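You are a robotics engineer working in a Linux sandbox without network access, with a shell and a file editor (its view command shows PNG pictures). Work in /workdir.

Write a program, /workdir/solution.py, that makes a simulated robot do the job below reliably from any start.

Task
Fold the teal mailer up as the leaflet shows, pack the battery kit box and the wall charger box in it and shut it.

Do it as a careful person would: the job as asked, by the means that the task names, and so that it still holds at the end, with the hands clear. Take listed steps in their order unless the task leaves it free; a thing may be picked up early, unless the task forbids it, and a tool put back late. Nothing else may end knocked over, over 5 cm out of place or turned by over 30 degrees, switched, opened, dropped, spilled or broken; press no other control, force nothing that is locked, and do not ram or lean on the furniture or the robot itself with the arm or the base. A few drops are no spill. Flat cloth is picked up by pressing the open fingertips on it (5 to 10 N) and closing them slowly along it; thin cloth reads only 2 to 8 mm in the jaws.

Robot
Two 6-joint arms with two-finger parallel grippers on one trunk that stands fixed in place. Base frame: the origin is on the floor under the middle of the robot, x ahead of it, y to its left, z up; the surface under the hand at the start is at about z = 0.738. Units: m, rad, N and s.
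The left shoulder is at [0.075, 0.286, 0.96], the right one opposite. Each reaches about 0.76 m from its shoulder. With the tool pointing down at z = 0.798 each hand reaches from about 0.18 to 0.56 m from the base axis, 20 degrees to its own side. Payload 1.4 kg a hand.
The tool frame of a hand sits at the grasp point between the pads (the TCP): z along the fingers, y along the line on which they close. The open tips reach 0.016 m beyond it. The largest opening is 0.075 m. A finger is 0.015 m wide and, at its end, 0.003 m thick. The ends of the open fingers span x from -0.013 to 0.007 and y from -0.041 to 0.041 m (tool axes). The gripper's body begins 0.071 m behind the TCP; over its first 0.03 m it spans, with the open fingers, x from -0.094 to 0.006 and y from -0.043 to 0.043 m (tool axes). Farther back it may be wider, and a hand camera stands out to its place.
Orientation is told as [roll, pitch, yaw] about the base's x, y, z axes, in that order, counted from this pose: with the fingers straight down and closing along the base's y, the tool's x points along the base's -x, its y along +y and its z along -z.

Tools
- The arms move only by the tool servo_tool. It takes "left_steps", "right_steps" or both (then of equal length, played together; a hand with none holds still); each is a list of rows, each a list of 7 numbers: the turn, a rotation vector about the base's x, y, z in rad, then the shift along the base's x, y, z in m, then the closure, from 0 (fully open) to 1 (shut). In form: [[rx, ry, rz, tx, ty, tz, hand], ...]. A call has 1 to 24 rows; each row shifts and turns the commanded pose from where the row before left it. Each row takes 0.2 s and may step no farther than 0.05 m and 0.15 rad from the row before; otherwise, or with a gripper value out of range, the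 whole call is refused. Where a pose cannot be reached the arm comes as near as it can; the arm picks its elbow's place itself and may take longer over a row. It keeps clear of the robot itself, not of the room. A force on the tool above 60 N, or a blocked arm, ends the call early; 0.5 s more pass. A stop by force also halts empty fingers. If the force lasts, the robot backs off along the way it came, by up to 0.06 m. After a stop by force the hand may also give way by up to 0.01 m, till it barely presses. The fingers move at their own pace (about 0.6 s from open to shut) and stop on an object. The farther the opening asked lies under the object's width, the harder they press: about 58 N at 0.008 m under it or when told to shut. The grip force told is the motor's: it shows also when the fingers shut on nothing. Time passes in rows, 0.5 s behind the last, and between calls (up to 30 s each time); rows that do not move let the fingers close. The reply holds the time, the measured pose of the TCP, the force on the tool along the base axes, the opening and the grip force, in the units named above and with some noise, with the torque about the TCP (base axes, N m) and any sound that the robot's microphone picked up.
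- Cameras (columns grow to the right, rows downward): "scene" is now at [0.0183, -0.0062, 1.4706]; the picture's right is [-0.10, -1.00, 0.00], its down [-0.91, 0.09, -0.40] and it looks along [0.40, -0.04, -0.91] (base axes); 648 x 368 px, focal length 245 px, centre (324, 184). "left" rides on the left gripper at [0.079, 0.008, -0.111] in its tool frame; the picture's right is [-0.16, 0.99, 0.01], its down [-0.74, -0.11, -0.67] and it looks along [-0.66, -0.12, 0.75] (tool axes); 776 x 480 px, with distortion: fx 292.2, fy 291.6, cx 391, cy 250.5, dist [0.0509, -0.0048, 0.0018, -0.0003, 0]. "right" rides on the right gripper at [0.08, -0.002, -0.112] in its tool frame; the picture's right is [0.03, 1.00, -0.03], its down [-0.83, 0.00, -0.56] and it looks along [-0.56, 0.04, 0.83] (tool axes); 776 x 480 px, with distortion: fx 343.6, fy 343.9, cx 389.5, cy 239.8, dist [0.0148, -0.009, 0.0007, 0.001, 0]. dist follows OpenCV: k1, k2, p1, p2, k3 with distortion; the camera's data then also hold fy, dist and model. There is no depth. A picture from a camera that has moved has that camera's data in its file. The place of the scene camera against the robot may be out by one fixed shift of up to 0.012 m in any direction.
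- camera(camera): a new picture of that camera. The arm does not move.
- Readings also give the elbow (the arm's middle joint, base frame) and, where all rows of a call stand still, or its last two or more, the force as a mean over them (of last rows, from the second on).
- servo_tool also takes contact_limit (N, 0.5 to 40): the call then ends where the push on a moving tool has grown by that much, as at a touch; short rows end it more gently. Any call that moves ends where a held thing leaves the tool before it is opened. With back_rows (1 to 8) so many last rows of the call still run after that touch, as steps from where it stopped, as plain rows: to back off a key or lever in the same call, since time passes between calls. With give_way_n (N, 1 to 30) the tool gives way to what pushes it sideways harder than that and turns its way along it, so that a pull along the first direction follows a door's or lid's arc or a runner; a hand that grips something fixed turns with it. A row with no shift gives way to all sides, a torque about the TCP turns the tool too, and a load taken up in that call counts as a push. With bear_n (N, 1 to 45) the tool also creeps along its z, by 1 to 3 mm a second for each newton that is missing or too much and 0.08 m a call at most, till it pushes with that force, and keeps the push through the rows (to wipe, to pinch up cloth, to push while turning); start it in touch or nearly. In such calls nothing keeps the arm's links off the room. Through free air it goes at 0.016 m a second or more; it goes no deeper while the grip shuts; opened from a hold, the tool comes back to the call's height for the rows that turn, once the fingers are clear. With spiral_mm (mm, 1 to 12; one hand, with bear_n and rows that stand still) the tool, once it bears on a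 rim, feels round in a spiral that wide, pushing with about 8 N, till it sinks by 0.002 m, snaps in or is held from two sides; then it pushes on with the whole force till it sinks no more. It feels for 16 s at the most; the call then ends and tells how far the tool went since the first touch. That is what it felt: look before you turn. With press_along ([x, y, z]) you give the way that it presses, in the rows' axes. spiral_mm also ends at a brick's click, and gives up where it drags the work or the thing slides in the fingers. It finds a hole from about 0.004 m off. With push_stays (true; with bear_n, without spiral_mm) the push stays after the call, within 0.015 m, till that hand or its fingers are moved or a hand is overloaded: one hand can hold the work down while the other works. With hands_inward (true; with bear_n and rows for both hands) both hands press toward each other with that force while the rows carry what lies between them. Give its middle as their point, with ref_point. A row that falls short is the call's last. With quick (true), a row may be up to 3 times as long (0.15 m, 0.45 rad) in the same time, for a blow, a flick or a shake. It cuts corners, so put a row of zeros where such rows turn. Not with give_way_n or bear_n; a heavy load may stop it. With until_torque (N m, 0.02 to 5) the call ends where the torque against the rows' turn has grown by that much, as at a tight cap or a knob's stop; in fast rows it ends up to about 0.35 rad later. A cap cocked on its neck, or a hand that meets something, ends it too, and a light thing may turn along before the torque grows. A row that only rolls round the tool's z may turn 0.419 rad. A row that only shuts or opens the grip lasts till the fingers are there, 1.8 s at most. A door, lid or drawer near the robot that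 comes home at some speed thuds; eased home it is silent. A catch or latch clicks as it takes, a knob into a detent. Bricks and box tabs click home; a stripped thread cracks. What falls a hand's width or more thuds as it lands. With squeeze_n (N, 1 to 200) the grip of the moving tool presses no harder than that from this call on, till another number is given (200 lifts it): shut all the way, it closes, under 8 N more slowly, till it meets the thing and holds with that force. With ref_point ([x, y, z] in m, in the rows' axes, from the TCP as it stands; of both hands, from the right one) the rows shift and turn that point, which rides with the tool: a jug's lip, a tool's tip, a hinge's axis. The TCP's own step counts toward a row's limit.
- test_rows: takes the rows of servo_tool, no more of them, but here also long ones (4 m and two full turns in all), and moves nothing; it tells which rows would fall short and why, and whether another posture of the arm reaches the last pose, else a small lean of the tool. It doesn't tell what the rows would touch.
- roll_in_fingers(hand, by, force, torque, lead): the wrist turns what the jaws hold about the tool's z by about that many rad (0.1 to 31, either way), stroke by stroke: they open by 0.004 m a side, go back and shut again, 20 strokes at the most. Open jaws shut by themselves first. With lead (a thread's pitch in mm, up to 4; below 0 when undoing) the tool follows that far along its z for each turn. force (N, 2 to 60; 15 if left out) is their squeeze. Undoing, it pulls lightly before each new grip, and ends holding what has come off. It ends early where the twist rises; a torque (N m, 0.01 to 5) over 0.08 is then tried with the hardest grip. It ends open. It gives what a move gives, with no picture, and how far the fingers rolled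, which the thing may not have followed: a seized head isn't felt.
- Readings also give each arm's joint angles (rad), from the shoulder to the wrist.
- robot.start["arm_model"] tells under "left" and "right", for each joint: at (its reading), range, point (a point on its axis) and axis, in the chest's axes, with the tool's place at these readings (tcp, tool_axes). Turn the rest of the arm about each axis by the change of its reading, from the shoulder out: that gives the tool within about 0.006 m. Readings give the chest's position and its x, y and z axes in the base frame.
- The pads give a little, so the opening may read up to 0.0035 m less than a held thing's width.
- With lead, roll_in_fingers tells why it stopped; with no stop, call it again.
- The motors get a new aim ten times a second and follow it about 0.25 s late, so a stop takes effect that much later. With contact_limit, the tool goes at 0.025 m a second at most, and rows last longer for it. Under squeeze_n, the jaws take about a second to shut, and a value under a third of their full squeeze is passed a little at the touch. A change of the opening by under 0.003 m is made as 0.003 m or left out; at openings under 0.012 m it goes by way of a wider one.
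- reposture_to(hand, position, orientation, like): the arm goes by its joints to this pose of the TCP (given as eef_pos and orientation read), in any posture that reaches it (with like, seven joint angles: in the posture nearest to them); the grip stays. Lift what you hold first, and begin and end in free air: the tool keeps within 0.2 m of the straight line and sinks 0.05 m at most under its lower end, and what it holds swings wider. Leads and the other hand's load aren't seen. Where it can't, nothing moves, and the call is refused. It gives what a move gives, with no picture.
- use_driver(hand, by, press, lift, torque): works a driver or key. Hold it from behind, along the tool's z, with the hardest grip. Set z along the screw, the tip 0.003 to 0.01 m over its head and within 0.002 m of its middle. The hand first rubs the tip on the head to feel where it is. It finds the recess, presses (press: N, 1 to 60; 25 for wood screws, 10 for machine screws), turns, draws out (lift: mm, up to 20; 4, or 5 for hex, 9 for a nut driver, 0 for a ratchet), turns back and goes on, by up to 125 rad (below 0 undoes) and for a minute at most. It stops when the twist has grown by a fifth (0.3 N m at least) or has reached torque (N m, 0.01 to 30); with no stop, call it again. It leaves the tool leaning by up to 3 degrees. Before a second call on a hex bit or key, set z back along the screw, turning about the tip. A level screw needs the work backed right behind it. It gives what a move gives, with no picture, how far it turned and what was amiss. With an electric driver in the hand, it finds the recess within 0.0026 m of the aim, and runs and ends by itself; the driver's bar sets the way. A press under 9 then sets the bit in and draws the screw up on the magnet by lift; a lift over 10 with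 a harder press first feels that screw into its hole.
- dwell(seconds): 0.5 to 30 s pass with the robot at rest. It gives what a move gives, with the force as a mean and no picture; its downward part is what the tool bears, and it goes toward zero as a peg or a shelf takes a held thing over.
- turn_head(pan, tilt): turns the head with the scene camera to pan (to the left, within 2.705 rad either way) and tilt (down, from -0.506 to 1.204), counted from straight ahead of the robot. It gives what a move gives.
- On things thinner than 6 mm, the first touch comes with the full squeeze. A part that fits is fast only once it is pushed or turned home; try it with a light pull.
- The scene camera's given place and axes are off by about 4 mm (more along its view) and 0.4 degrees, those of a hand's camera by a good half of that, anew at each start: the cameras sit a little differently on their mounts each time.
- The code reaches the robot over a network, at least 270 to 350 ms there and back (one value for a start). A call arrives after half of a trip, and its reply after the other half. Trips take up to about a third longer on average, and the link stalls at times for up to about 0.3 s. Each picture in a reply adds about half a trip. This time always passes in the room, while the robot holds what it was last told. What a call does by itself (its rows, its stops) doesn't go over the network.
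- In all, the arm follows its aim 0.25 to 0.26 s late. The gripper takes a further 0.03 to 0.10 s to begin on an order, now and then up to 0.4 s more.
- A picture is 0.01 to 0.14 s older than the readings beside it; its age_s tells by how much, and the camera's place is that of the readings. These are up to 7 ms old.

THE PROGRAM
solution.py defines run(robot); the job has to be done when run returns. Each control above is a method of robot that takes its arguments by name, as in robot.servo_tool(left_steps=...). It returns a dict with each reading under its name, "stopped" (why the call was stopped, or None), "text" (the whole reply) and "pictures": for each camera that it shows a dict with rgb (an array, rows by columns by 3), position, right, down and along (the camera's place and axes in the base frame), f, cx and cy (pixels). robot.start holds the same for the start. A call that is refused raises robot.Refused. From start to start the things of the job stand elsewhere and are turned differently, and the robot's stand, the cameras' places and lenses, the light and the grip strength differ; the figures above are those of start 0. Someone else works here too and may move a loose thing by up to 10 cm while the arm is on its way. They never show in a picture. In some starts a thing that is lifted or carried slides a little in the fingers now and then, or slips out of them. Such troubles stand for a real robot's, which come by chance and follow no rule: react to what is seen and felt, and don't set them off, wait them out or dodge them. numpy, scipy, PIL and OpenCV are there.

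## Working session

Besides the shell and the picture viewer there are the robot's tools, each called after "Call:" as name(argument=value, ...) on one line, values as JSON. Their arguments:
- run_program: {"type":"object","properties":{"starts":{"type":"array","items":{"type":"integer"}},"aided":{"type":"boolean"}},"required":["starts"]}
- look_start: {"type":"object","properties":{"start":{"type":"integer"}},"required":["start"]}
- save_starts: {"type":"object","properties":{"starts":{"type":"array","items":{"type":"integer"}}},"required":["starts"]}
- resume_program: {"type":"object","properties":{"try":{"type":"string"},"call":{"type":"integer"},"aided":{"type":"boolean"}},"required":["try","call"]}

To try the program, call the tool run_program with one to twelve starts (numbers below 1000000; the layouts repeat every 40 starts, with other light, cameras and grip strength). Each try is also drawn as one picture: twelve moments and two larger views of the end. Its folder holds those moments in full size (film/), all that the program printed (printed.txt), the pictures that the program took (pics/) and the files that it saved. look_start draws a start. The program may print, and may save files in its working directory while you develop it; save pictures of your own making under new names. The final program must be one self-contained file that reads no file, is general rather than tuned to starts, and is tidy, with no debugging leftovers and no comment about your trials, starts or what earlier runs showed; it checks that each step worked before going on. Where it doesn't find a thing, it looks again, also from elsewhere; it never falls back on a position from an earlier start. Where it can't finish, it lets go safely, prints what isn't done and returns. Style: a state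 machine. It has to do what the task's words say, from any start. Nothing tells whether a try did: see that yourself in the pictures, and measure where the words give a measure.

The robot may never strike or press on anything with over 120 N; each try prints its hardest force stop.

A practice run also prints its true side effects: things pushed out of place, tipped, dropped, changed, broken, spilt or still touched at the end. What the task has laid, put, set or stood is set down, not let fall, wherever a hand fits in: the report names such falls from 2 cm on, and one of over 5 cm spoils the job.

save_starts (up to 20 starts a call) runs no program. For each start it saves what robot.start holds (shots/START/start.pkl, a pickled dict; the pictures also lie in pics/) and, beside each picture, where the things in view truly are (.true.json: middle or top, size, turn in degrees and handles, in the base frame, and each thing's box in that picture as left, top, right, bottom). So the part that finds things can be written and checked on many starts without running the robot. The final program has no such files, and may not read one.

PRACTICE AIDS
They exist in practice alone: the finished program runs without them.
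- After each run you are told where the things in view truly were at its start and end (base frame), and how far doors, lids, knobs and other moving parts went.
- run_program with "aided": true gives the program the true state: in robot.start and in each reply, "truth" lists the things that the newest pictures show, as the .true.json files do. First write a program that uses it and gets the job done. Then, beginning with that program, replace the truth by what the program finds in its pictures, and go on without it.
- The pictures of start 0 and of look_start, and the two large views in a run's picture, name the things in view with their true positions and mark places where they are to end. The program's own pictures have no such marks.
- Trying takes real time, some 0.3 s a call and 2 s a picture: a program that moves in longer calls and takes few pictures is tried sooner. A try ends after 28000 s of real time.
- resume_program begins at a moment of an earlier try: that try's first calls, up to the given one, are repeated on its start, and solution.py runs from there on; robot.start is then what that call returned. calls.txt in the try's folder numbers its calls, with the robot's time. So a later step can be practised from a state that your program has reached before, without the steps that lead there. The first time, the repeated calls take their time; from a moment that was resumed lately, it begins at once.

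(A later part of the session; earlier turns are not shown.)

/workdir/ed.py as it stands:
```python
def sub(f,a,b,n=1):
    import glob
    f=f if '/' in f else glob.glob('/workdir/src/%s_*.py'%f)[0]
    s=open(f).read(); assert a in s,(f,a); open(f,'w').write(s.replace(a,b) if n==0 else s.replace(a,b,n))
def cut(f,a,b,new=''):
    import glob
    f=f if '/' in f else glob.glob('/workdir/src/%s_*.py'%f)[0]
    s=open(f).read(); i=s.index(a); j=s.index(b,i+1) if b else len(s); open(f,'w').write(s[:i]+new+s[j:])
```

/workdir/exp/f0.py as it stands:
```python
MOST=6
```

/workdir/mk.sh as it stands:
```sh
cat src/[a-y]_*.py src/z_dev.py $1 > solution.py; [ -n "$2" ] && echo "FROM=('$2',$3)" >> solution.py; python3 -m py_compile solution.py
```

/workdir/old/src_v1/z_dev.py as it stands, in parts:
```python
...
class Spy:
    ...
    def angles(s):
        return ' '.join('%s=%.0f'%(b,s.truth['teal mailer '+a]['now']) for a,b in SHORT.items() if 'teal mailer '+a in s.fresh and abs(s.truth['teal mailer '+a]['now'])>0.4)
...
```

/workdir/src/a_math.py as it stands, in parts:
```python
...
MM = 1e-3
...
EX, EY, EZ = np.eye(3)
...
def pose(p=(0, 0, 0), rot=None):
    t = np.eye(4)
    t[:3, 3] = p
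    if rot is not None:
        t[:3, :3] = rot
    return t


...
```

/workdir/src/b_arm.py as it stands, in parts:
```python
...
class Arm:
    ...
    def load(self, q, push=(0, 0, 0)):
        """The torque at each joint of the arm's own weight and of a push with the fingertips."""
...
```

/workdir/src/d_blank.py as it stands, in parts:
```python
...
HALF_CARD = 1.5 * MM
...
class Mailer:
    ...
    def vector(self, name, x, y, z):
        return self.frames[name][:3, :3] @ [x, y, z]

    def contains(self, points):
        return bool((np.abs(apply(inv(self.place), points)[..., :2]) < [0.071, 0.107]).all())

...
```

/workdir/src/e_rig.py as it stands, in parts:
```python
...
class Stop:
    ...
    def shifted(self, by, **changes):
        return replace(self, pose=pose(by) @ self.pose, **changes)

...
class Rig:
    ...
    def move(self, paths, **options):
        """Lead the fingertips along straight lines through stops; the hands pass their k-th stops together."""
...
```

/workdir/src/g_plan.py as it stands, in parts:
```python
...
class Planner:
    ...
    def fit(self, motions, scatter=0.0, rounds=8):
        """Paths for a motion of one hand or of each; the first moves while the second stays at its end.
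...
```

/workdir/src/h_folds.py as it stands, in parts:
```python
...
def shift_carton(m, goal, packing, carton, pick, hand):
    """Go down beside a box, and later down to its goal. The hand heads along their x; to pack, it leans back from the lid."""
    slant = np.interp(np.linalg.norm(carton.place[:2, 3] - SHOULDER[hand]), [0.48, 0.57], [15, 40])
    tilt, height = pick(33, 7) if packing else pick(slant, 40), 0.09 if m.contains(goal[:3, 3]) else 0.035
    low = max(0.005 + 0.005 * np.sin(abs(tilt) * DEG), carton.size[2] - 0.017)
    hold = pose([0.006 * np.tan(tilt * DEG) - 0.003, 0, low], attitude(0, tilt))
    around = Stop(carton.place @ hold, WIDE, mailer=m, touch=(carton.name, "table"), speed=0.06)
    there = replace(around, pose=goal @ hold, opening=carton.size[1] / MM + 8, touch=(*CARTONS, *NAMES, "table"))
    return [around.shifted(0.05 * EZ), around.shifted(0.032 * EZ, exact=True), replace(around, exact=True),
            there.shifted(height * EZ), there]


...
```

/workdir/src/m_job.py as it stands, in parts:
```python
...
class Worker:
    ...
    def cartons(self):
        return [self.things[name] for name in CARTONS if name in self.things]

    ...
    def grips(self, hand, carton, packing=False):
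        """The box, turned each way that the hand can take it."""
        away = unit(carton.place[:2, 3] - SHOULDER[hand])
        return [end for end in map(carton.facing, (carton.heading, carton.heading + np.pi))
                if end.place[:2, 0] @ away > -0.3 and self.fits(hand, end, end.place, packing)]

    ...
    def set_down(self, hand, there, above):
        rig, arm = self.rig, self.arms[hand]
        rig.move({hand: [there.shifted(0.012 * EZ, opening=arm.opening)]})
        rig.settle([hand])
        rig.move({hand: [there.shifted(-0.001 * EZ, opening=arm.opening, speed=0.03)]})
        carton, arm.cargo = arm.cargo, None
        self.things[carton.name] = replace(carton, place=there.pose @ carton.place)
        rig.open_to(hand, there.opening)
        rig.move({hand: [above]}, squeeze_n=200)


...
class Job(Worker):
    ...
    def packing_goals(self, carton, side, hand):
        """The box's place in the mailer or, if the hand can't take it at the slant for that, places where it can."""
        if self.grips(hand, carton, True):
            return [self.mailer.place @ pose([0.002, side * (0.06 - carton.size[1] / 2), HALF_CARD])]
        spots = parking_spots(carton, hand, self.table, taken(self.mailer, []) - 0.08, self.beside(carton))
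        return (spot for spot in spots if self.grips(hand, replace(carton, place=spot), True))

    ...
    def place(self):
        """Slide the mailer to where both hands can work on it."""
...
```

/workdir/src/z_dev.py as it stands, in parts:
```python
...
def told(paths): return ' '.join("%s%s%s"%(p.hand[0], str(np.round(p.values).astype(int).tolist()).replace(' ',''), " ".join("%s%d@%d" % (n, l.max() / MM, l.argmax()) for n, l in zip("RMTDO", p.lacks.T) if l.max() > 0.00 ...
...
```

Call:
resume_program(try="195_start121", call=684, aided=true)

```text
start 121: the program ran to its end; ended at 1609 s after 22 calls; force stops 0; side effects: none; picture: runs/199_start121/film.png
truly, at the start (base frame, m): teal mailer middle [0.413, 0.207, 0.74], turned -132.0 degrees; battery kit box middle [0.57, -0.133, 0.747], turned -131.0 degrees; teal mailer inside top [0.416, 0.204, 0.741], turned -132.0 degrees; wall charger box middle [0.423, -0.131, 0.752], turned 73.0 degrees; lens ring middle [0.449, -0.444, 0.753], turned -104.0 degrees; teal mailer right outer wall middle [0.317, 0.1, 0.74], turned to 0.0 degrees (shut 90.0, open 0.0); teal mailer front wall middle [0.338, 0.274, 0.74], turned to 0.0 degrees (shut 90.0, open 0.0); teal mailer right front ear middle [0.248, 0.173, 0.74], turned to -0.0 degrees (shut 90.0, open 0.0); lens ring middle [0.461, -0.397, 0.753], turned -104.0 degrees; teal mailer right wall top middle [0.292, 0.072, 0.74], turned to 0.0 degrees (shut 90.0, open 0.0); loudspeaker middle [0.502, -0.461, 0.755], turned -104.0 degrees; teal mailer back wall middle [0.488, 0.139, 0.74], turned to -0.0 degrees (shut 90.0, open 0.0); teal mailer right back ear middle [0.397, 0.039, 0.74], turned to 0.0 degrees (shut 90.0, open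 0.0); sim reader middle [0.515, -0.408, 0.755], turned -104.0 degrees; teal mailer right inner wall middle [0.267, 0.044, 0.74], turned to 0.0 degrees (shut 90.0, open 0.0); camera module middle [0.475, -0.339, 0.755], turned -104.0 degrees
truly, at the end (base frame, m): teal mailer middle [0.457, 0.081, 0.74], turned -89.0 degrees; battery kit box middle [0.448, 0.047, 0.75], turned -179.0 degrees; teal mailer inside top [0.461, 0.081, 0.741], turned -89.0 degrees; wall charger box middle [0.452, 0.119, 0.755], turned 1.0 degrees; teal mailer lid middle [0.458, 0.081, 0.815], turned to 83.8 degrees (shut 90.0, open 0.0); teal mailer tuck flap middle [0.393, 0.08, 0.79], turned to 95.2 degrees (shut 90.0, open 0.0); teal mailer front wall middle [0.39, 0.08, 0.774], turned to 89.5 degrees (shut 90.0, open 0.0); teal mailer left wall top middle [0.455, 0.186, 0.809], turned to 91.7 degrees (shut 90.0, open 0.0); teal mailer right wall top middle [0.459, -0.024, 0.808], turned to 92.3 degrees (shut 90.0, open 0.0); teal mailer left lid wing middle [0.452, 0.179, 0.789], turned to 88.2 degrees (shut 90.0, open 0.0); teal mailer right lid wing middle [0.456, -0.017, 0.789], turned to 89.0 degrees (shut 90.0, open 0.0); teal mailer left front ear middle [0.418, 0.185, 0.773], turned to 89.6 degrees (shut 90.0, open 0.0); teal mailer right front ear middle [0.422, -0.025, 0.773], turned to 89.6 degrees (shut 90.0, open 0.0); teal mailer left inner wall middle [0.455, 0.183, 0.774], turned to 88.7 degrees (shut 90.0, open 0.0); teal mailer right inner wall middle [0.459, -0.02, 0.774], turned to 87.1 degrees (shut 90.0, open 0.0); teal mailer back wall middle [0.523, 0.082, 0.774], turned to 90.6 degrees (shut 90.0, open 0.0)
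truly, parts that move: teal mailer right outer wall turns from 90 (shut) to 0 (open) degrees: 0 at the start, -1.2 to 90.4 on the way, 89.6 at the end; teal mailer front wall turns from 90 (shut) to 0 (open) degrees: 0 at the start, 0 to 147.7 on the way, 89.5 at the end; teal mailer right front ear turns from 90 (shut) to 0 (open) degrees: -0 at the start, -25.9 to 158 on the way, 89.6 at the end; teal mailer right wall top turns from 90 (shut) to 0 (open) degrees: 0 at the start, -0.4 to 98.5 on the way, 92.3 at the end; teal mailer back wall turns from 90 (shut) to 0 (open) degrees: -0 at the start, -0 to 149.9 on the way, 90.6 at the end; teal mailer right back ear turns from 90 (shut) to 0 (open) degrees: 0 at the start, -33.3 to 148.7 on the way, 89.6 at the end; teal mailer right inner wall turns from 90 (shut) to 0 (open) degrees: 0 at the start, 0 to 109 on the way, 87.1 at the end; teal mailer left front ear turns from 90 (shut) to 0 (open) degrees: -0 at the start, -25.9 to 157.1 on the way, 89.6 at the end
```

```bash
cd /workdir; cat runs/199*/log.txt | cut -c1-200; ls runs/199*/pics/*.png | xargs -n1 basename | tr '\n' ' '
```

```text
resumed /workdir/runs/195_start121/ck_0684_.pkl
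684 PLAN press_lid l[-5,61,25,-6]  0s
4 -41.4,-7.5,82.3 F -2,2,17 F=89.5 B=90.9 lid=83.6 flap=95.5 lW=88.2 rW=89.0 ('b', [0.448, 0.047, 0.75]) ('w', [0.452, 0.119, 0.755])
12 -41.1,-8.0,82.6 F -2,2,22 F=89.5 B=90.8 lid=83.7 flap=95.3 lW=88.2 rW=89.0 ('b', [0.448, 0.047, 0.75]) ('w', [0.452, 0.119, 0.755])
20 -44.5,-5.3,76.6 F -3,2,27 F=89.5 B=90.8 lid=83.8 flap=95.3 lW=88.2 rW=89.0 ('b', [0.448, 0.047, 0.75]) ('w', [0.452, 0.119, 0.755])
28 -44.3,-5.6,76.6 F -1,2,34 F=89.5 B=90.8 lid=83.8 flap=95.2 lW=88.2 rW=89.0 ('b', [0.448, 0.047, 0.75]) ('w', [0.452, 0.119, 0.755])
off -41.5,-5.9,120.1 F 0,0,-2 F=89.5 B=90.6 lid=83.8 flap=95.2 lW=88.2 rW=89.0 ('b', [0.448, 0.047, 0.75]) ('w', [0.452, 0.119, 0.755])
END done 706 real 28 cpu 2
748_scene.png 750_scene.png 757_scene.png 758_right.png 760_scene.png 761_right.png 763_scene.png 764_right.png 766_scene.png 767_right.png 769_scene.png 770_right.png 
```

```bash
cd /workdir; python3 - <<'E'
from ed import *
sub('h',"""    tilt, height = pick(33, 7) if packing else pick(slant, 40), 0.09 if m.contains(goal[:3, 3]) else 0.035
""","""    tilt = pick(35, 7) if packing else pick(slant, 40)
    entry = m.vector("base", -0.007, 0, 0.09) if m.contains(goal[:3, 3]) else 0.035 * EZ
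""")
sub('h',"there.shifted(height * EZ), there]","there.shifted(entry), there]")
sub('m',"""        rig.move({hand: [there.shifted(0.012 * EZ, opening=arm.opening)]})
""","""        rig.move({hand: [above.shifted((there.pose[2, 3] + 0.012 - above.pose[2, 3]) * EZ, opening=arm.opening)]})
""")
sub('m',"""        \"\"\"The box's place in the mailer or, if the hand can't take it at the slant for that, places where it can.\"\"\"
""","""        \"\"\"The box's place in the mailer, well behind the flap; or, if the hand can't take it for that, places where it can.\"\"\"
""")
sub('m',"pose([0.002, side *","pose([0.009, side *")
E
sh mk.sh exp/f0.py; cat lib.py | head -20; python3 - <<'E'
from lib import *
import glob
for d in sorted(glob.glob('runs/195_*')):
    for f in sorted(glob.glob(d+'/ck_*.pkl'))[::-1]:
        j=load(f)
        if not j.filled and len(j.cartons)==2 and not any(j.mailer.contains(c.place[:3,3]) for c in j.cartons):
            out=[]
            c=j.cartons[0]
            for side in (1,-1):
                for x in (0.002,0.009):
                    goal=j.mailer.place@pose([x,side*(0.06-c.size[1]/2),HALF_CARD])
                    for e in j.grips('right',c,True)[:1]:
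                        p,l,_=j.planner.fit({'right':partial(shift_carton,j.mailer,goal,True,e)}); out.append('%s %.0f'%(told(p),l/MM))
            print(d[5:],'lid %.0f'%j.mailer.angles['lid'],*out,sep=' | '); break
E
```

```text
import glob
for _f in sorted(glob.glob('/workdir/src/[a-z]_*.py')): exec(compile(open(_f).read(),_f,'exec'))
from mont import mont
import json
def pic_of(f):
    p=json.load(open(f.replace('.png','.json'))); p['rgb']=cv2.imread(f)[...,::-1].copy(); return p
import sys
class Fix:
    def __init__(s,v): s.v=list(v); s.values=[]
    def __call__(s,a,b): return s.v.pop(0)
195_start120 | lid 3 | r[31] 2 | r[31] 2 | r[31] 2 | r[31] 2
195_start121 | lid 0 | r[42]M4@4 22 | r[42]M3@4 32 | r[31] 2 | r[31] 2
195_start130 | lid 0 | r[42]M4@4 19 | r[42]M3@4 31 | r[35] 3 | r[35] 3
195_start134 | lid -2 | r[42]M4@4 O4@2 12 | r[42]M3@4 O4@2 24 | r[31] 2 | r[31] 2
195_start142 | lid 0
195_start152 | lid 0 | r[42]R3@2 M4@4 O7@2 11 | r[42]R3@2 M3@4 O7@2 22 | r[30] 1 | r[30] 1
195_start154 | lid 0 | r[42]M4@4 16 | r[42]M3@4 28 | r[31] 2 | r[31] 2
195_start155 | lid -1 | r[42]M4@4 O9@2 24 | r[42]M3@4 O9@2 36 | r[31] 2 | r[30] 1
195_start156 | lid -0 | r[42]M4@4 30 | r[42]M3@4 40 | r[30] 1 | r[30] 1
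195_start157 | lid -2
195_start158 | lid -1 | r[42]M4@4 15 | r[42]M3@4 25 | r[31] 2 | r[31] 2
195_start159 | lid -2 | r[42]M4@4 16 | r[42]M3@4 26 | r[31] 2 | r[31] 2
```

```bash
cd /workdir; python3 - <<'E'
from ed import *
sub('h',"pick(35, 7) if packing","pick(33, 7) if packing")
E
cat exp/f0.py; sh mk.sh exp/f0.py; python3 -c "import ast;ast.parse(open('solution.py').read())"; cat sx.py
```

```text
MOST=6
import sys,glob,re
AB={'crease_back_ear':'cbe','twist_front_ear':'tfe','crease_back':'cb','crease_front':'cf','lift_side':'ls','fold_side':'FS','raise_front':'rf','raise_back':'rb','lift_front':'lf','twist_wing':'tw','twist_flap':'tf','lead_wings':'lw','tuck_flap':'TUCK','stand_back':'sb','stand_front':'sf','draw_carton':'dc','lean_lid':'ll'}
for d in sorted(glob.glob('runs/%s*/log.txt'%sys.argv[1])):
    out=[]; last=''
    for l in open(d):
        w=l.split()
        if len(w)>2 and w[1]=='PLAN':
            big=re.findall(r'[RMTDOB](?:[7-9]|\d\d+)@\d+',l); out.append((w[0]+':' if big or w[2] in('fold_side','lead_wings','lift_front') else '')+AB.get(w[2],w[2])+'.'+w[3][0]+('('+','.join(big)+')' if big else ''))
        elif l.startswith('In state'): out.append('!!['+re.sub(r'stopped in row \d+ |the |\(the readings.*|\(hand on.*','',l[9:].strip())[:60]+']')
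        elif 'heard' in l: out.append('*'+l.split('heard: ')[1].strip().replace('click, click','cc')[:20])
        elif 'out of reach' in l:
            if out[-1:]!=['OOR']: out.append('OOR')
        elif l.startswith(('Not done','END','Traceback')) or 'Error' in l: out.append(l.strip()[:60])
        elif len(w)>1 and w[1]=='saw':
            last=' '.join(x for x in w[2:-1] if not re.match('[lr][TI]=',x))
            bad=[x for x in w if (m:=re.match(r'(\w+)=(-?\d+)\((-?\d+)\)',x)) and abs(int(m[2])-int(m[3]))>14 and m[1][1:] not in('T','I')]
            if bad and '?'+','.join(bad) not in out[-3:]: out.append('?'+','.join(bad))
    print(d.split('/')[1][4:],' '.join(out),'|',last[:60])
```

Call:
run_program(starts=[160,161,162,163,164,165,166,167,168,169,170,171], aided=true)

```text
start 160: the program ran to its end; ended at 1683 s after 723 calls; force stops 0; side effects: none; picture: runs/200_start160/film.png
truly, at the start (base frame, m): teal mailer middle [0.318, 0.116, 0.74], turned -122.0 degrees; battery kit box middle [0.339, -0.149, 0.747], turned 95.0 degrees; teal mailer inside top [0.321, 0.114, 0.741], turned -122.0 degrees; wall charger box middle [0.273, -0.269, 0.751], turned -31.0 degrees; teal mailer front wall middle [0.233, 0.169, 0.74], turned to 0.0 degrees (shut 90.0, open 0.0); teal mailer back wall middle [0.404, 0.062, 0.74], turned to -0.0 degrees (shut 90.0, open 0.0); teal mailer right inner wall middle [0.202, -0.069, 0.74], turned to 0.0 degrees (shut 90.0, open 0.0); teal mailer left outer wall middle [0.394, 0.237, 0.74], turned to 0.0 degrees (shut 90.0, open 0.0); teal mailer right wall top middle [0.222, -0.037, 0.74], turned to 0.0 degrees (shut 90.0, open 0.0); teal mailer left front ear middle [0.305, 0.283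, 0.74], turned to -0.0 degrees (shut 90.0, open 0.0); teal mailer right outer wall middle [0.242, -0.005, 0.74], turned to 0.0 degrees (shut 90.0, open 0.0); teal mailer right back ear middle [0.331, -0.051, 0.74], turned to 0.0 degrees (shut 90.0, open 0.0); teal mailer right front ear middle [0.162, 0.055, 0.74], turned to -0.0 degrees (shut 90.0, open 0.0); teal mailer left wall top middle [0.414, 0.269, 0.74], turned to 0.0 degrees (shut 90.0, open 0.0); teal mailer left back ear middle [0.474, 0.177, 0.74], turned to 0.0 degrees (shut 90.0, open 0.0); teal mailer right lid wing middle [0.423, -0.095, 0.74], turned to 0.0 degrees (shut 90.0, open 0.0)
truly, at the end (base frame, m): lens ring middle [0.319, -0.531, 0.753], turned -97.0 degrees; lens ring middle [0.325, -0.481, 0.753], turned -97.0 degrees; yellow cloth middle [0.345, 0.57, 0.757], its own corners [[0.429, 0.584, 0.745], [0.378, 0.521, 0.741], [0.26, 0.549, 0.739], [0.305, 0.683, 0.741]], 29% lying open; camera module middle [0.332, -0.419, 0.755], turned -97.0 degrees; loudspeaker middle [0.368, -0.541, 0.755], turned -97.0 degrees; sim reader middle [0.374, -0.485, 0.754], turned -97.0 degrees; vibration motor middle [0.381, -0.427, 0.755], turned -97.0 degrees; camera module middle [0.337, -0.369, 0.755], turned -97.0 degrees; parts carrier middle [0.388, -0.463, 0.746], turned -97.0 degrees; earpiece middle [0.387, -0.375, 0.755], turned -97.0 degrees; phone battery pack middle [0.442, -0.486, 0.755], turned -97.0 degrees; charging coil middle [0.433, -0.564, 0.753], turned -97.0 degrees; charging port board middle [0.449, -0.423, 0.755], turned -97.0 degrees; logic board middle [0.455, -0.372, 0.754], turned -97.0 degrees; teal mailer left wall top middle [0.419, 0.179, 0.809], turned to 88.4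 degrees (shut 90.0, open 0.0); teal mailer left outer wall middle [0.419, 0.182, 0.775], turned to 89.6 degrees (shut 90.0, open 0.0)
truly, parts that move: teal mailer front wall turns from 90 (shut) to 0 (open) degrees: 0 at the start, 0 to 148.7 on the way, 89.2 at the end; teal mailer back wall turns from 90 (shut) to 0 (open) degrees: -0 at the start, -0 to 148.7 on the way, 91.1 at the end; teal mailer right inner wall turns from 90 (shut) to 0 (open) degrees: 0 at the start, 0 to 110.1 on the way, 86.1 at the end; teal mailer left outer wall turns from 90 (shut) to 0 (open) degrees: 0 at the start, -1.6 to 93.4 on the way, 89.6 at the end; teal mailer right wall top turns from 90 (shut) to 0 (open) degrees: 0 at the start, -0.5 to 98.2 on the way, 94.2 at the end; teal mailer left front ear turns from 90 (shut) to 0 (open) degrees: -0 at the start, -28.1 to 157.5 on the way, 89.6 at the end; teal mailer right outer wall turns from 90 (shut) to 0 (open) degrees: 0 at the start, -0.8 to 90.4 on the way, 89.7 at the end; teal mailer right back ear turns from 90 (shut) to 0 (open) degrees: 0 at the start, -29 to 149.1 on the way, 89.6 at the end

start 161: the program ran to its end; ended at 1897 s after 797 calls; force stops 0; side effects: none; picture: runs/200_start161/film.png
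truly, at the start (base frame, m): teal mailer middle [0.413, 0.207, 0.74], turned -132.0 degrees; battery kit box middle [0.57, -0.133, 0.747], turned -131.0 degrees; teal mailer inside top [0.416, 0.204, 0.741], turned -132.0 degrees; wall charger box middle [0.423, -0.131, 0.752], turned 73.0 degrees; teal mailer front wall middle [0.338, 0.274, 0.74], turned to 0.0 degrees (shut 90.0, open 0.0); lens ring middle [0.449, -0.444, 0.753], turned -104.0 degrees; teal mailer right front ear middle [0.248, 0.173, 0.74], turned to -0.0 degrees (shut 90.0, open 0.0); lens ring middle [0.461, -0.397, 0.753], turned -104.0 degrees; teal mailer right outer wall middle [0.317, 0.1, 0.74], turned to 0.0 degrees (shut 90.0, open 0.0); loudspeaker middle [0.502, -0.461, 0.755], turned -104.0 degrees; teal mailer right wall top middle [0.292, 0.072, 0.74], turned to 0.0 degrees (shut 90.0, open 0.0); sim reader middle [0.515, -0.408, 0.755], turned -104.0 degrees; camera module middle [0.475, -0.339, 0.755], turned -104.0 degrees; teal mailer back wall middle [0.488, 0.139, 0.74], turned to -0.0 degrees (shut 90.0, open 0.0); teal mailer left front ear middle [0.429, 0.374, 0.74], turned to -0.0 degrees (shut 90.0, open 0.0); teal mailer right inner wall middle [0.267, 0.044, 0.74], turned to 0.0 degrees (shut 90.0, open 0.0)
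truly, at the end (base frame, m): yellow cloth middle [0.339, 0.658, 0.756], its own corners [[0.42, 0.681, 0.744], [0.377, 0.614, 0.741], [0.256, 0.627, 0.739], [0.287, 0.766, 0.741]], 29% lying open; lens ring middle [0.449, -0.444, 0.753], turned -104.0 degrees; lens ring middle [0.461, -0.397, 0.753], turned -104.0 degrees; loudspeaker middle [0.502, -0.461, 0.755], turned -104.0 degrees; camera module middle [0.475, -0.339, 0.755], turned -104.0 degrees; sim reader middle [0.515, -0.408, 0.755], turned -104.0 degrees; vibration motor middle [0.528, -0.354, 0.755], turned -104.0 degrees; parts carrier middle [0.533, -0.39, 0.746], turned -104.0 degrees; camera module middle [0.486, -0.292, 0.755], turned -104.0 degrees; charging coil middle [0.572, -0.493, 0.753], turned -104.0 degrees; phone battery pack middle [0.589, -0.42, 0.755], turned -104.0 degrees; teal mailer left wall top middle [0.414, 0.165, 0.808], turned to 94.7 degrees (shut 90.0, open 0.0); earpiece middle [0.54, -0.305, 0.755], turned -104.0 degrees; teal mailer left outer wall middle [0.414, 0.168, 0.774], turned to 89.7 degrees (shut 90.0, open 0.0); teal mailer left inner wall middle [0.415, 0.162, 0.774], turned to 85.6 degrees (shut 90.0, open 0.0); teal mailer left lid wing middle [0.415, 0.157, 0.78], turned to 88.1 degrees (shut 90.0, open 0.0)
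truly, parts that move: teal mailer front wall turns from 90 (shut) to 0 (open) degrees: 0 at the start, -0.3 to 147.5 on the way, 89.3 at the end; teal mailer right front ear turns from 90 (shut) to 0 (open) degrees: -0 at the start, -26.2 to 157.9 on the way, 89.6 at the end; teal mailer right outer wall turns from 90 (shut) to 0 (open) degrees: 0 at the start, -1.8 to 90.4 on the way, 89.6 at the end; teal mailer right wall top turns from 90 (shut) to 0 (open) degrees: 0 at the start, -0.5 to 99.2 on the way, 93.9 at the end; teal mailer back wall turns from 90 (shut) to 0 (open) degrees: -0 at the start, -0 to 148.7 on the way, 91 at the end; teal mailer left front ear turns from 90 (shut) to 0 (open) degrees: -0 at the start, -26.2 to 157.4 on the way, 89.6 at the end; teal mailer right inner wall turns from 90 (shut) to 0 (open) degrees: 0 at the start, 0 to 110.6 on the way, 85.5 at the end; teal mailer left outer wall turns from 90 (shut) to 0 (open) degrees: 0 at the start, -1.6 to 92.8 on the way, 89.7 at the end

start 162: the program ran to its end; ended at 1710 s after 709 calls; force stops 0; side effects: none; picture: runs/200_start162/film.png
truly, at the start (base frame, m): teal mailer middle [0.398, 0.146, 0.751], turned -84.0 degrees; battery kit box middle [0.638, -0.102, 0.758], turned -115.0 degrees; teal mailer inside top [0.402, 0.147, 0.752], turned -84.0 degrees; wall charger box middle [0.327, -0.211, 0.763], turned 118.0 degrees; teal mailer front wall middle [0.298, 0.136, 0.751], turned to 0.0 degrees (shut 90.0, open 0.0); teal mailer right front ear middle [0.313, 0.002, 0.751], turned to -0.0 degrees (shut 90.0, open 0.0); teal mailer left front ear middle [0.285, 0.27, 0.751], turned to -0.0 degrees (shut 90.0, open 0.0); teal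 mailer right outer wall middle [0.413, 0.004, 0.751], turned to 0.0 degrees (shut 90.0, open 0.0); teal mailer left outer wall middle [0.383, 0.288, 0.751], turned to 0.0 degrees (shut 90.0, open 0.0); teal mailer back wall middle [0.499, 0.157, 0.751], turned to -0.0 degrees (shut 90.0, open 0.0); teal mailer right wall top middle [0.417, -0.034, 0.751], turned to 0.0 degrees (shut 90.0, open 0.0); teal mailer left wall top middle [0.38, 0.326, 0.751], turned to 0.0 degrees (shut 90.0, open 0.0); lens ring middle [0.494, -0.43, 0.765], turned -92.0 degrees; lens ring middle [0.492, -0.475, 0.765], turned -92.0 degrees; camera module middle [0.496, -0.373, 0.768], turned -92.0 degrees; teal mailer right back ear middle [0.511, 0.022, 0.751], turned to 0.0 degrees (shut 90.0, open 0.0)
truly, at the end (base frame, m): yellow cloth middle [0.294, 0.633, 0.768], its own corners [[0.373, 0.662, 0.755], [0.336, 0.591, 0.752], [0.214, 0.595, 0.75], [0.233, 0.735, 0.752]], 29% lying open; lens ring middle [0.492, -0.475, 0.765], turned -92.0 degrees; lens ring middle [0.494, -0.43, 0.765], turned -92.0 degrees; camera module middle [0.496, -0.373, 0.768], turned -92.0 degrees; loudspeaker middle [0.541, -0.48, 0.767], turned -92.0 degrees; sim reader middle [0.543, -0.43, 0.767], turned -92.0 degrees; camera module middle [0.498, -0.328, 0.768], turned -92.0 degrees; vibration motor middle [0.544, -0.377, 0.767], turned -92.0 degrees; parts carrier middle [0.554, -0.409, 0.758], turned -92.0 degrees; white tray middle [0.541, 0.643, 0.762], turned -26.0 degrees; earpiece middle [0.546, -0.33, 0.767], turned -92.0 degrees; teal mailer left wall top middle [0.446, 0.17, 0.82], turned to 86.7 degrees (shut 90.0, open 0.0); charging coil middle [0.605, -0.497, 0.765], turned -92.0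 degrees; phone battery pack middle [0.608, -0.426, 0.768], turned -92.0 degrees; teal mailer left outer wall middle [0.446, 0.173, 0.785], turned to 89.6 degrees (shut 90.0, open 0.0); teal mailer left inner wall middle [0.446, 0.166, 0.786], turned to 92.7 degrees (shut 90.0, open 0.0)
truly, parts that move: teal mailer front wall turns from 90 (shut) to 0 (open) degrees: 0 at the start, 0 to 146.6 on the way, 89.3 at the end; teal mailer right front ear turns from 90 (shut) to 0 (open) degrees: -0 at the start, -22.4 to 157.7 on the way, 89.6 at the end; teal mailer left front ear turns from 90 (shut) to 0 (open) degrees: -0 at the start, -22.4 to 157.4 on the way, 89.6 at the end; teal mailer right outer wall turns from 90 (shut) to 0 (open) degrees: 0 at the start, -0.6 to 90.4 on the way, 89.6 at the end; teal mailer left outer wall turns from 90 (shut) to 0 (open) degrees: 0 at the start, -3.5 to 93.3 on the way, 89.6 at the end; teal mailer back wall turns from 90 (shut) to 0 (open) degrees: -0 at the start, -0 to 103.1 on the way, 91.1 at the end; teal mailer right wall top turns from 90 (shut) to 0 (open) degrees: 0 at the start, -0.4 to 98.5 on the way, 93.4 at the end; teal mailer left wall top turns from 90 (shut) to 0 (open) degrees: 0 at the start, -0.4 to 92.7 on the way, 86.7 at the end

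start 163: the program ran to its end; ended at 1514 s after 661 calls; force stops 0; side effects: none; picture: runs/200_start163/film.png
truly, at the start (base frame, m): teal mailer middle [0.421, 0.124, 0.732], turned -131.0 degrees; battery kit box middle [0.324, -0.155, 0.739], turned -22.0 degrees; teal mailer inside top [0.424, 0.122, 0.734], turned -131.0 degrees; wall charger box middle [0.501, -0.213, 0.743], turned -34.0 degrees; lens ring middle [0.338, -0.53, 0.746], turned -102.0 degrees; lens ring middle [0.348, -0.483, 0.746], turned -102.0 degrees; loudspeaker middle [0.388, -0.545, 0.747], turned -102.0 degrees; sim reader middle [0.4, -0.492, 0.747], turned -102.0 degrees; teal mailer front wall middle [0.346, 0.191, 0.732], turned to 0.0 degrees (shut 90.0, open 0.0); camera module middle [0.361, -0.423, 0.748], turned -102.0 degrees; vibration motor middle [0.412, -0.436, 0.747], turned -102.0 degrees; parts carrier middle [0.416, -0.473, 0.739], turned -102.0 degrees; charging coil middle [0.454, -0.575, 0.745], turned -102.0 degrees; teal mailer left front ear middle [0.436, 0.291, 0.732], turned to -0.0 degrees (shut 90.0, open 0.0); phone battery pack middle [0.47, -0.501, 0.748], turned -102.0 degrees; camera module middle [0.371, -0.376, 0.748], turned -102.0 degrees
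truly, at the end (base frame, m): lens ring middle [0.338, -0.53, 0.746], turned -102.0 degrees; lens ring middle [0.348, -0.483, 0.746], turned -102.0 degrees; camera module middle [0.361, -0.423, 0.748], turned -102.0 degrees; loudspeaker middle [0.388, -0.545, 0.747], turned -102.0 degrees; sim reader middle [0.4, -0.492, 0.747], turned -102.0 degrees; vibration motor middle [0.412, -0.436, 0.747], turned -102.0 degrees; camera module middle [0.371, -0.376, 0.748], turned -102.0 degrees; parts carrier middle [0.416, -0.473, 0.739], turned -102.0 degrees; earpiece middle [0.422, -0.387, 0.747], turned -102.0 degrees; phone battery pack middle [0.47, -0.501, 0.748], turned -102.0 degrees; charging coil middle [0.454, -0.575, 0.745], turned -102.0 degrees; charging port board middle [0.483, -0.441, 0.747], turned -102.0 degrees; yellow cloth middle [0.495, 0.595, 0.749], its own corners [[0.58, 0.596, 0.737], [0.522, 0.541, 0.733], [0.408, 0.586, 0.732], [0.471, 0.712, 0.733]], 29% lying open; logic board middle [0.493, -0.392, 0.747], turned -102.0 degrees; teal mailer left wall top middle [0.416, 0.178, 0.801], turned to 90.9 degrees (shut 90.0, open 0.0); teal mailer left outer wall middle [0.416, 0.182, 0.767], turned to 89.6 degrees (shut 90.0, open 0.0)
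truly, parts that move: teal mailer front wall turns from 90 (shut) to 0 (open) degrees: 0 at the start, 0 to 148.9 on the way, 89.3 at the end; teal mailer left front ear turns from 90 (shut) to 0 (open) degrees: -0 at the start, -28.5 to 157.3 on the way, 89.6 at the end; teal mailer left outer wall turns from 90 (shut) to 0 (open) degrees: 0 at the start, -1.7 to 93 on the way, 89.6 at the end; teal mailer right front ear turns from 90 (shut) to 0 (open) degrees: -0 at the start, -28.5 to 158 on the way, 89.6 at the end; teal mailer back wall turns from 90 (shut) to 0 (open) degrees: -0 at the start, -0 to 104.3 on the way, 91.1 at the end; teal mailer left wall top turns from 90 (shut) to 0 (open) degrees: 0 at the start, -0.5 to 92.5 on the way, 90.9 at the end; teal mailer right outer wall turns from 90 (shut) to 0 (open) degrees: 0 at the start, -0.6 to 90.4 on the way, 89.6 at the end; teal mailer left inner wall turns from 90 (shut) to 0 (open) degrees: 0 at the start, 0 to 123.7 on the way, 89.5 at the end

start 164: the program ran to its end; ended at 1611 s after 699 calls; force stops 0; side effects: none; picture: runs/200_start164/film.png
truly, at the start (base frame, m): teal mailer middle [0.393, 0.126, 0.741], turned -85.0 degrees; battery kit box middle [0.324, -0.21, 0.748], turned 74.0 degrees; teal mailer inside top [0.397, 0.127, 0.743], turned -85.0 degrees; wall charger box middle [0.576, -0.089, 0.752], turned 21.0 degrees; teal mailer front wall middle [0.293, 0.117, 0.741], turned to 0.0 degrees (shut 90.0, open 0.0); teal mailer right front ear middle [0.306, -0.017, 0.741], turned to -0.0 degrees (shut 90.0, open 0.0); teal mailer left front ear middle [0.281, 0.251, 0.741], turned to -0.0 degrees (shut 90.0, open 0.0); teal mailer right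 outer wall middle [0.406, -0.016, 0.741], turned to 0.0 degrees (shut 90.0, open 0.0); teal mailer left outer wall middle [0.38, 0.269, 0.741], turned to 0.0 degrees (shut 90.0, open 0.0); teal mailer back wall middle [0.494, 0.136, 0.741], turned to -0.0 degrees (shut 90.0, open 0.0); teal mailer right wall top middle [0.41, -0.054, 0.741], turned to 0.0 degrees (shut 90.0, open 0.0); teal mailer left wall top middle [0.376, 0.306, 0.741], turned to 0.0 degrees (shut 90.0, open 0.0); lens ring middle [0.469, -0.425, 0.755], turned -94.0 degrees; teal mailer right back ear middle [0.505, 0.001, 0.741], turned to 0.0 degrees (shut 90.0, open 0.0); teal mailer right inner wall middle [0.413, -0.091, 0.741], turned to 0.0 degrees (shut 90.0, open 0.0); lens ring middle [0.473, -0.374, 0.755], turned -94.0 degrees
truly, at the end (base frame, m): yellow cloth middle [0.33, 0.689, 0.758], its own corners [[0.411, 0.714, 0.746], [0.37, 0.645, 0.742], [0.249, 0.655, 0.741], [0.274, 0.794, 0.742]], 29% lying open; lens ring middle [0.469, -0.425, 0.755], turned -94.0 degrees; lens ring middle [0.473, -0.374, 0.755], turned -94.0 degrees; loudspeaker middle [0.521, -0.432, 0.757], turned -94.0 degrees; camera module middle [0.477, -0.311, 0.758], turned -94.0 degrees; sim reader middle [0.525, -0.376, 0.757], turned -94.0 degrees; teal mailer left wall top middle [0.403, 0.187, 0.81], turned to 89.3 degrees (shut 90.0, open 0.0); vibration motor middle [0.529, -0.317, 0.757], turned -94.0 degrees; camera module middle [0.481, -0.26, 0.758], turned -94.0 degrees; parts carrier middle [0.539, -0.353, 0.748], turned -94.0 degrees; charging coil middle [0.59, -0.453, 0.755], turned -94.0 degrees; teal mailer left outer wall middle [0.403, 0.19, 0.776], turned to 89.6 degrees (shut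 90.0, open 0.0); teal mailer left inner wall middle [0.403, 0.183, 0.776], turned to 91.0 degrees (shut 90.0, open 0.0); teal mailer left lid wing middle [0.404, 0.179, 0.782], turned to 88.1 degrees (shut 90.0, open 0.0); phone battery pack middle [0.596, -0.374, 0.758], turned -94.0 degrees; earpiece middle [0.533, -0.264, 0.757], turned -94.0 degrees
truly, parts that move: teal mailer front wall turns from 90 (shut) to 0 (open) degrees: 0 at the start, 0 to 145.5 on the way, 89.3 at the end; teal mailer right front ear turns from 90 (shut) to 0 (open) degrees: -0 at the start, -19.4 to 158.5 on the way, 89.6 at the end; teal mailer left front ear turns from 90 (shut) to 0 (open) degrees: -0 at the start, -19.4 to 158.4 on the way, 89.6 at the end; teal mailer right outer wall turns from 90 (shut) to 0 (open) degrees: 0 at the start, -2.2 to 90.4 on the way, 89.6 at the end; teal mailer left outer wall turns from 90 (shut) to 0 (open) degrees: 0 at the start, -3.2 to 92 on the way, 89.6 at the end; teal mailer back wall turns from 90 (shut) to 0 (open) degrees: -0 at the start, -0 to 105 on the way, 90.8 at the end; teal mailer right wall top turns from 90 (shut) to 0 (open) degrees: 0 at the start, -0.3 to 99 on the way, 93 at the end; teal mailer left wall top turns from 90 (shut) to 0 (open) degrees: 0 at the start, -0.5 to 93.1 on the way, 89.3 at the end

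start 165: the program ran to its end; ended at 1495 s after 651 calls; force stops 0; side effects: none; picture: runs/200_start165/film.png
truly, at the start (base frame, m): teal mailer middle [0.388, 0.237, 0.735], turned -88.0 degrees; battery kit box middle [0.305, -0.188, 0.743], turned 89.0 degrees; teal mailer inside top [0.392, 0.237, 0.736], turned -88.0 degrees; wall charger box middle [0.553, -0.145, 0.746], turned -173.0 degrees; teal mailer front wall middle [0.287, 0.234, 0.735], turned to 0.0 degrees (shut 90.0, open 0.0); teal mailer right front ear middle [0.293, 0.099, 0.735], turned to -0.0 degrees (shut 90.0, open 0.0); teal mailer right outer wall middle [0.393, 0.094, 0.735], turned to 0.0 degrees (shut 90.0, open 0.0); teal mailer back wall middle [0.489, 0.24, 0.735], turned to -0.0 degrees (shut 90.0, open 0.0); teal mailer left front ear middle [0.284, 0.368, 0.735], turned to -0.0 degrees (shut 90.0, open 0.0); lens ring middle [0.491, -0.418, 0.749], turned -83.0 degrees; teal mailer right wall top middle [0.394, 0.056, 0.735], turned to 0.0 degrees (shut 90.0, open 0.0); camera module middle [0.483, -0.354, 0.751], turned -83.0 degrees; teal mailer left outer wall middle [0.383, 0.38, 0.735], turned to 0.0 degrees (shut 90.0, open 0.0); lens ring middle [0.497, -0.469, 0.749], turned -83.0 degrees; camera module middle [0.476, -0.303, 0.751], turned -83.0 degrees; teal mailer right back ear middle [0.492, 0.105, 0.735], turned to 0.0 degrees (shut 90.0, open 0.0)
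truly, at the end (base frame, m): yellow cloth middle [0.357, 0.647, 0.752], its own corners [[0.439, 0.668, 0.74], [0.394, 0.601, 0.736], [0.274, 0.617, 0.734], [0.307, 0.755, 0.736]], 29% lying open; lens ring middle [0.497, -0.469, 0.749], turned -83.0 degrees; lens ring middle [0.491, -0.418, 0.749], turned -83.0 degrees; camera module middle [0.483, -0.354, 0.751], turned -83.0 degrees; loudspeaker middle [0.546, -0.467, 0.751], turned -83.0 degrees; sim reader middle [0.539, -0.41, 0.751], turned -83.0 degrees; camera module middle [0.476, -0.303, 0.751], turned -83.0 degrees; vibration motor middle [0.531, -0.35, 0.751], turned -83.0 degrees; parts carrier middle [0.547, -0.385, 0.742], turned -83.0 degrees; earpiece middle [0.525, -0.297, 0.751], turned -83.0 degrees; teal mailer left wall top middle [0.416, 0.169, 0.804], turned to 93.4 degrees (shut 90.0, open 0.0); teal mailer left outer wall middle [0.416, 0.172, 0.77], turned to 89.6 degrees (shut 90.0, open 0.0); charging coil middle [0.613, -0.475, 0.749], turned -83.0 degrees; teal mailer left inner wall middle [0.416, 0.165, 0.77], turned to 86.9 degrees (shut 90.0, open 0.0); teal mailer left lid wing middle [0.416, 0.161, 0.776], turned to 88.1 degrees (shut 90.0, open 0.0); phone battery pack middle [0.603, -0.395, 0.752], turned -83.0 degrees
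truly, parts that move: teal mailer front wall turns from 90 (shut) to 0 (open) degrees: 0 at the start, 0 to 147.2 on the way, 89.3 at the end; teal mailer right front ear turns from 90 (shut) to 0 (open) degrees: -0 at the start, -24.1 to 159 on the way, 89.6 at the end; teal mailer right outer wall turns from 90 (shut) to 0 (open) degrees: 0 at the start, -0.2 to 90.4 on the way, 89.6 at the end; teal mailer back wall turns from 90 (shut) to 0 (open) degrees: -0 at the start, -0 to 148 on the way, 91.1 at the end; teal mailer left front ear turns from 90 (shut) to 0 (open) degrees: -0 at the start, -24.1 to 157.8 on the way, 89.6 at the end; teal mailer right wall top turns from 90 (shut) to 0 (open) degrees: 0 at the start, -0.4 to 99.1 on the way, 92.9 at the end; teal mailer left outer wall turns from 90 (shut) to 0 (open) degrees: 0 at the start, -3.8 to 93 on the way, 89.6 at the end; teal mailer right back ear turns from 90 (shut) to 0 (open) degrees: 0 at the start, -25.5 to 148.3 on the way, 89.6 at the end

start 166: the program ran to its end; ended at 1480 s after 636 calls; force stops 0; side effects: none; picture: runs/200_start166/film.png
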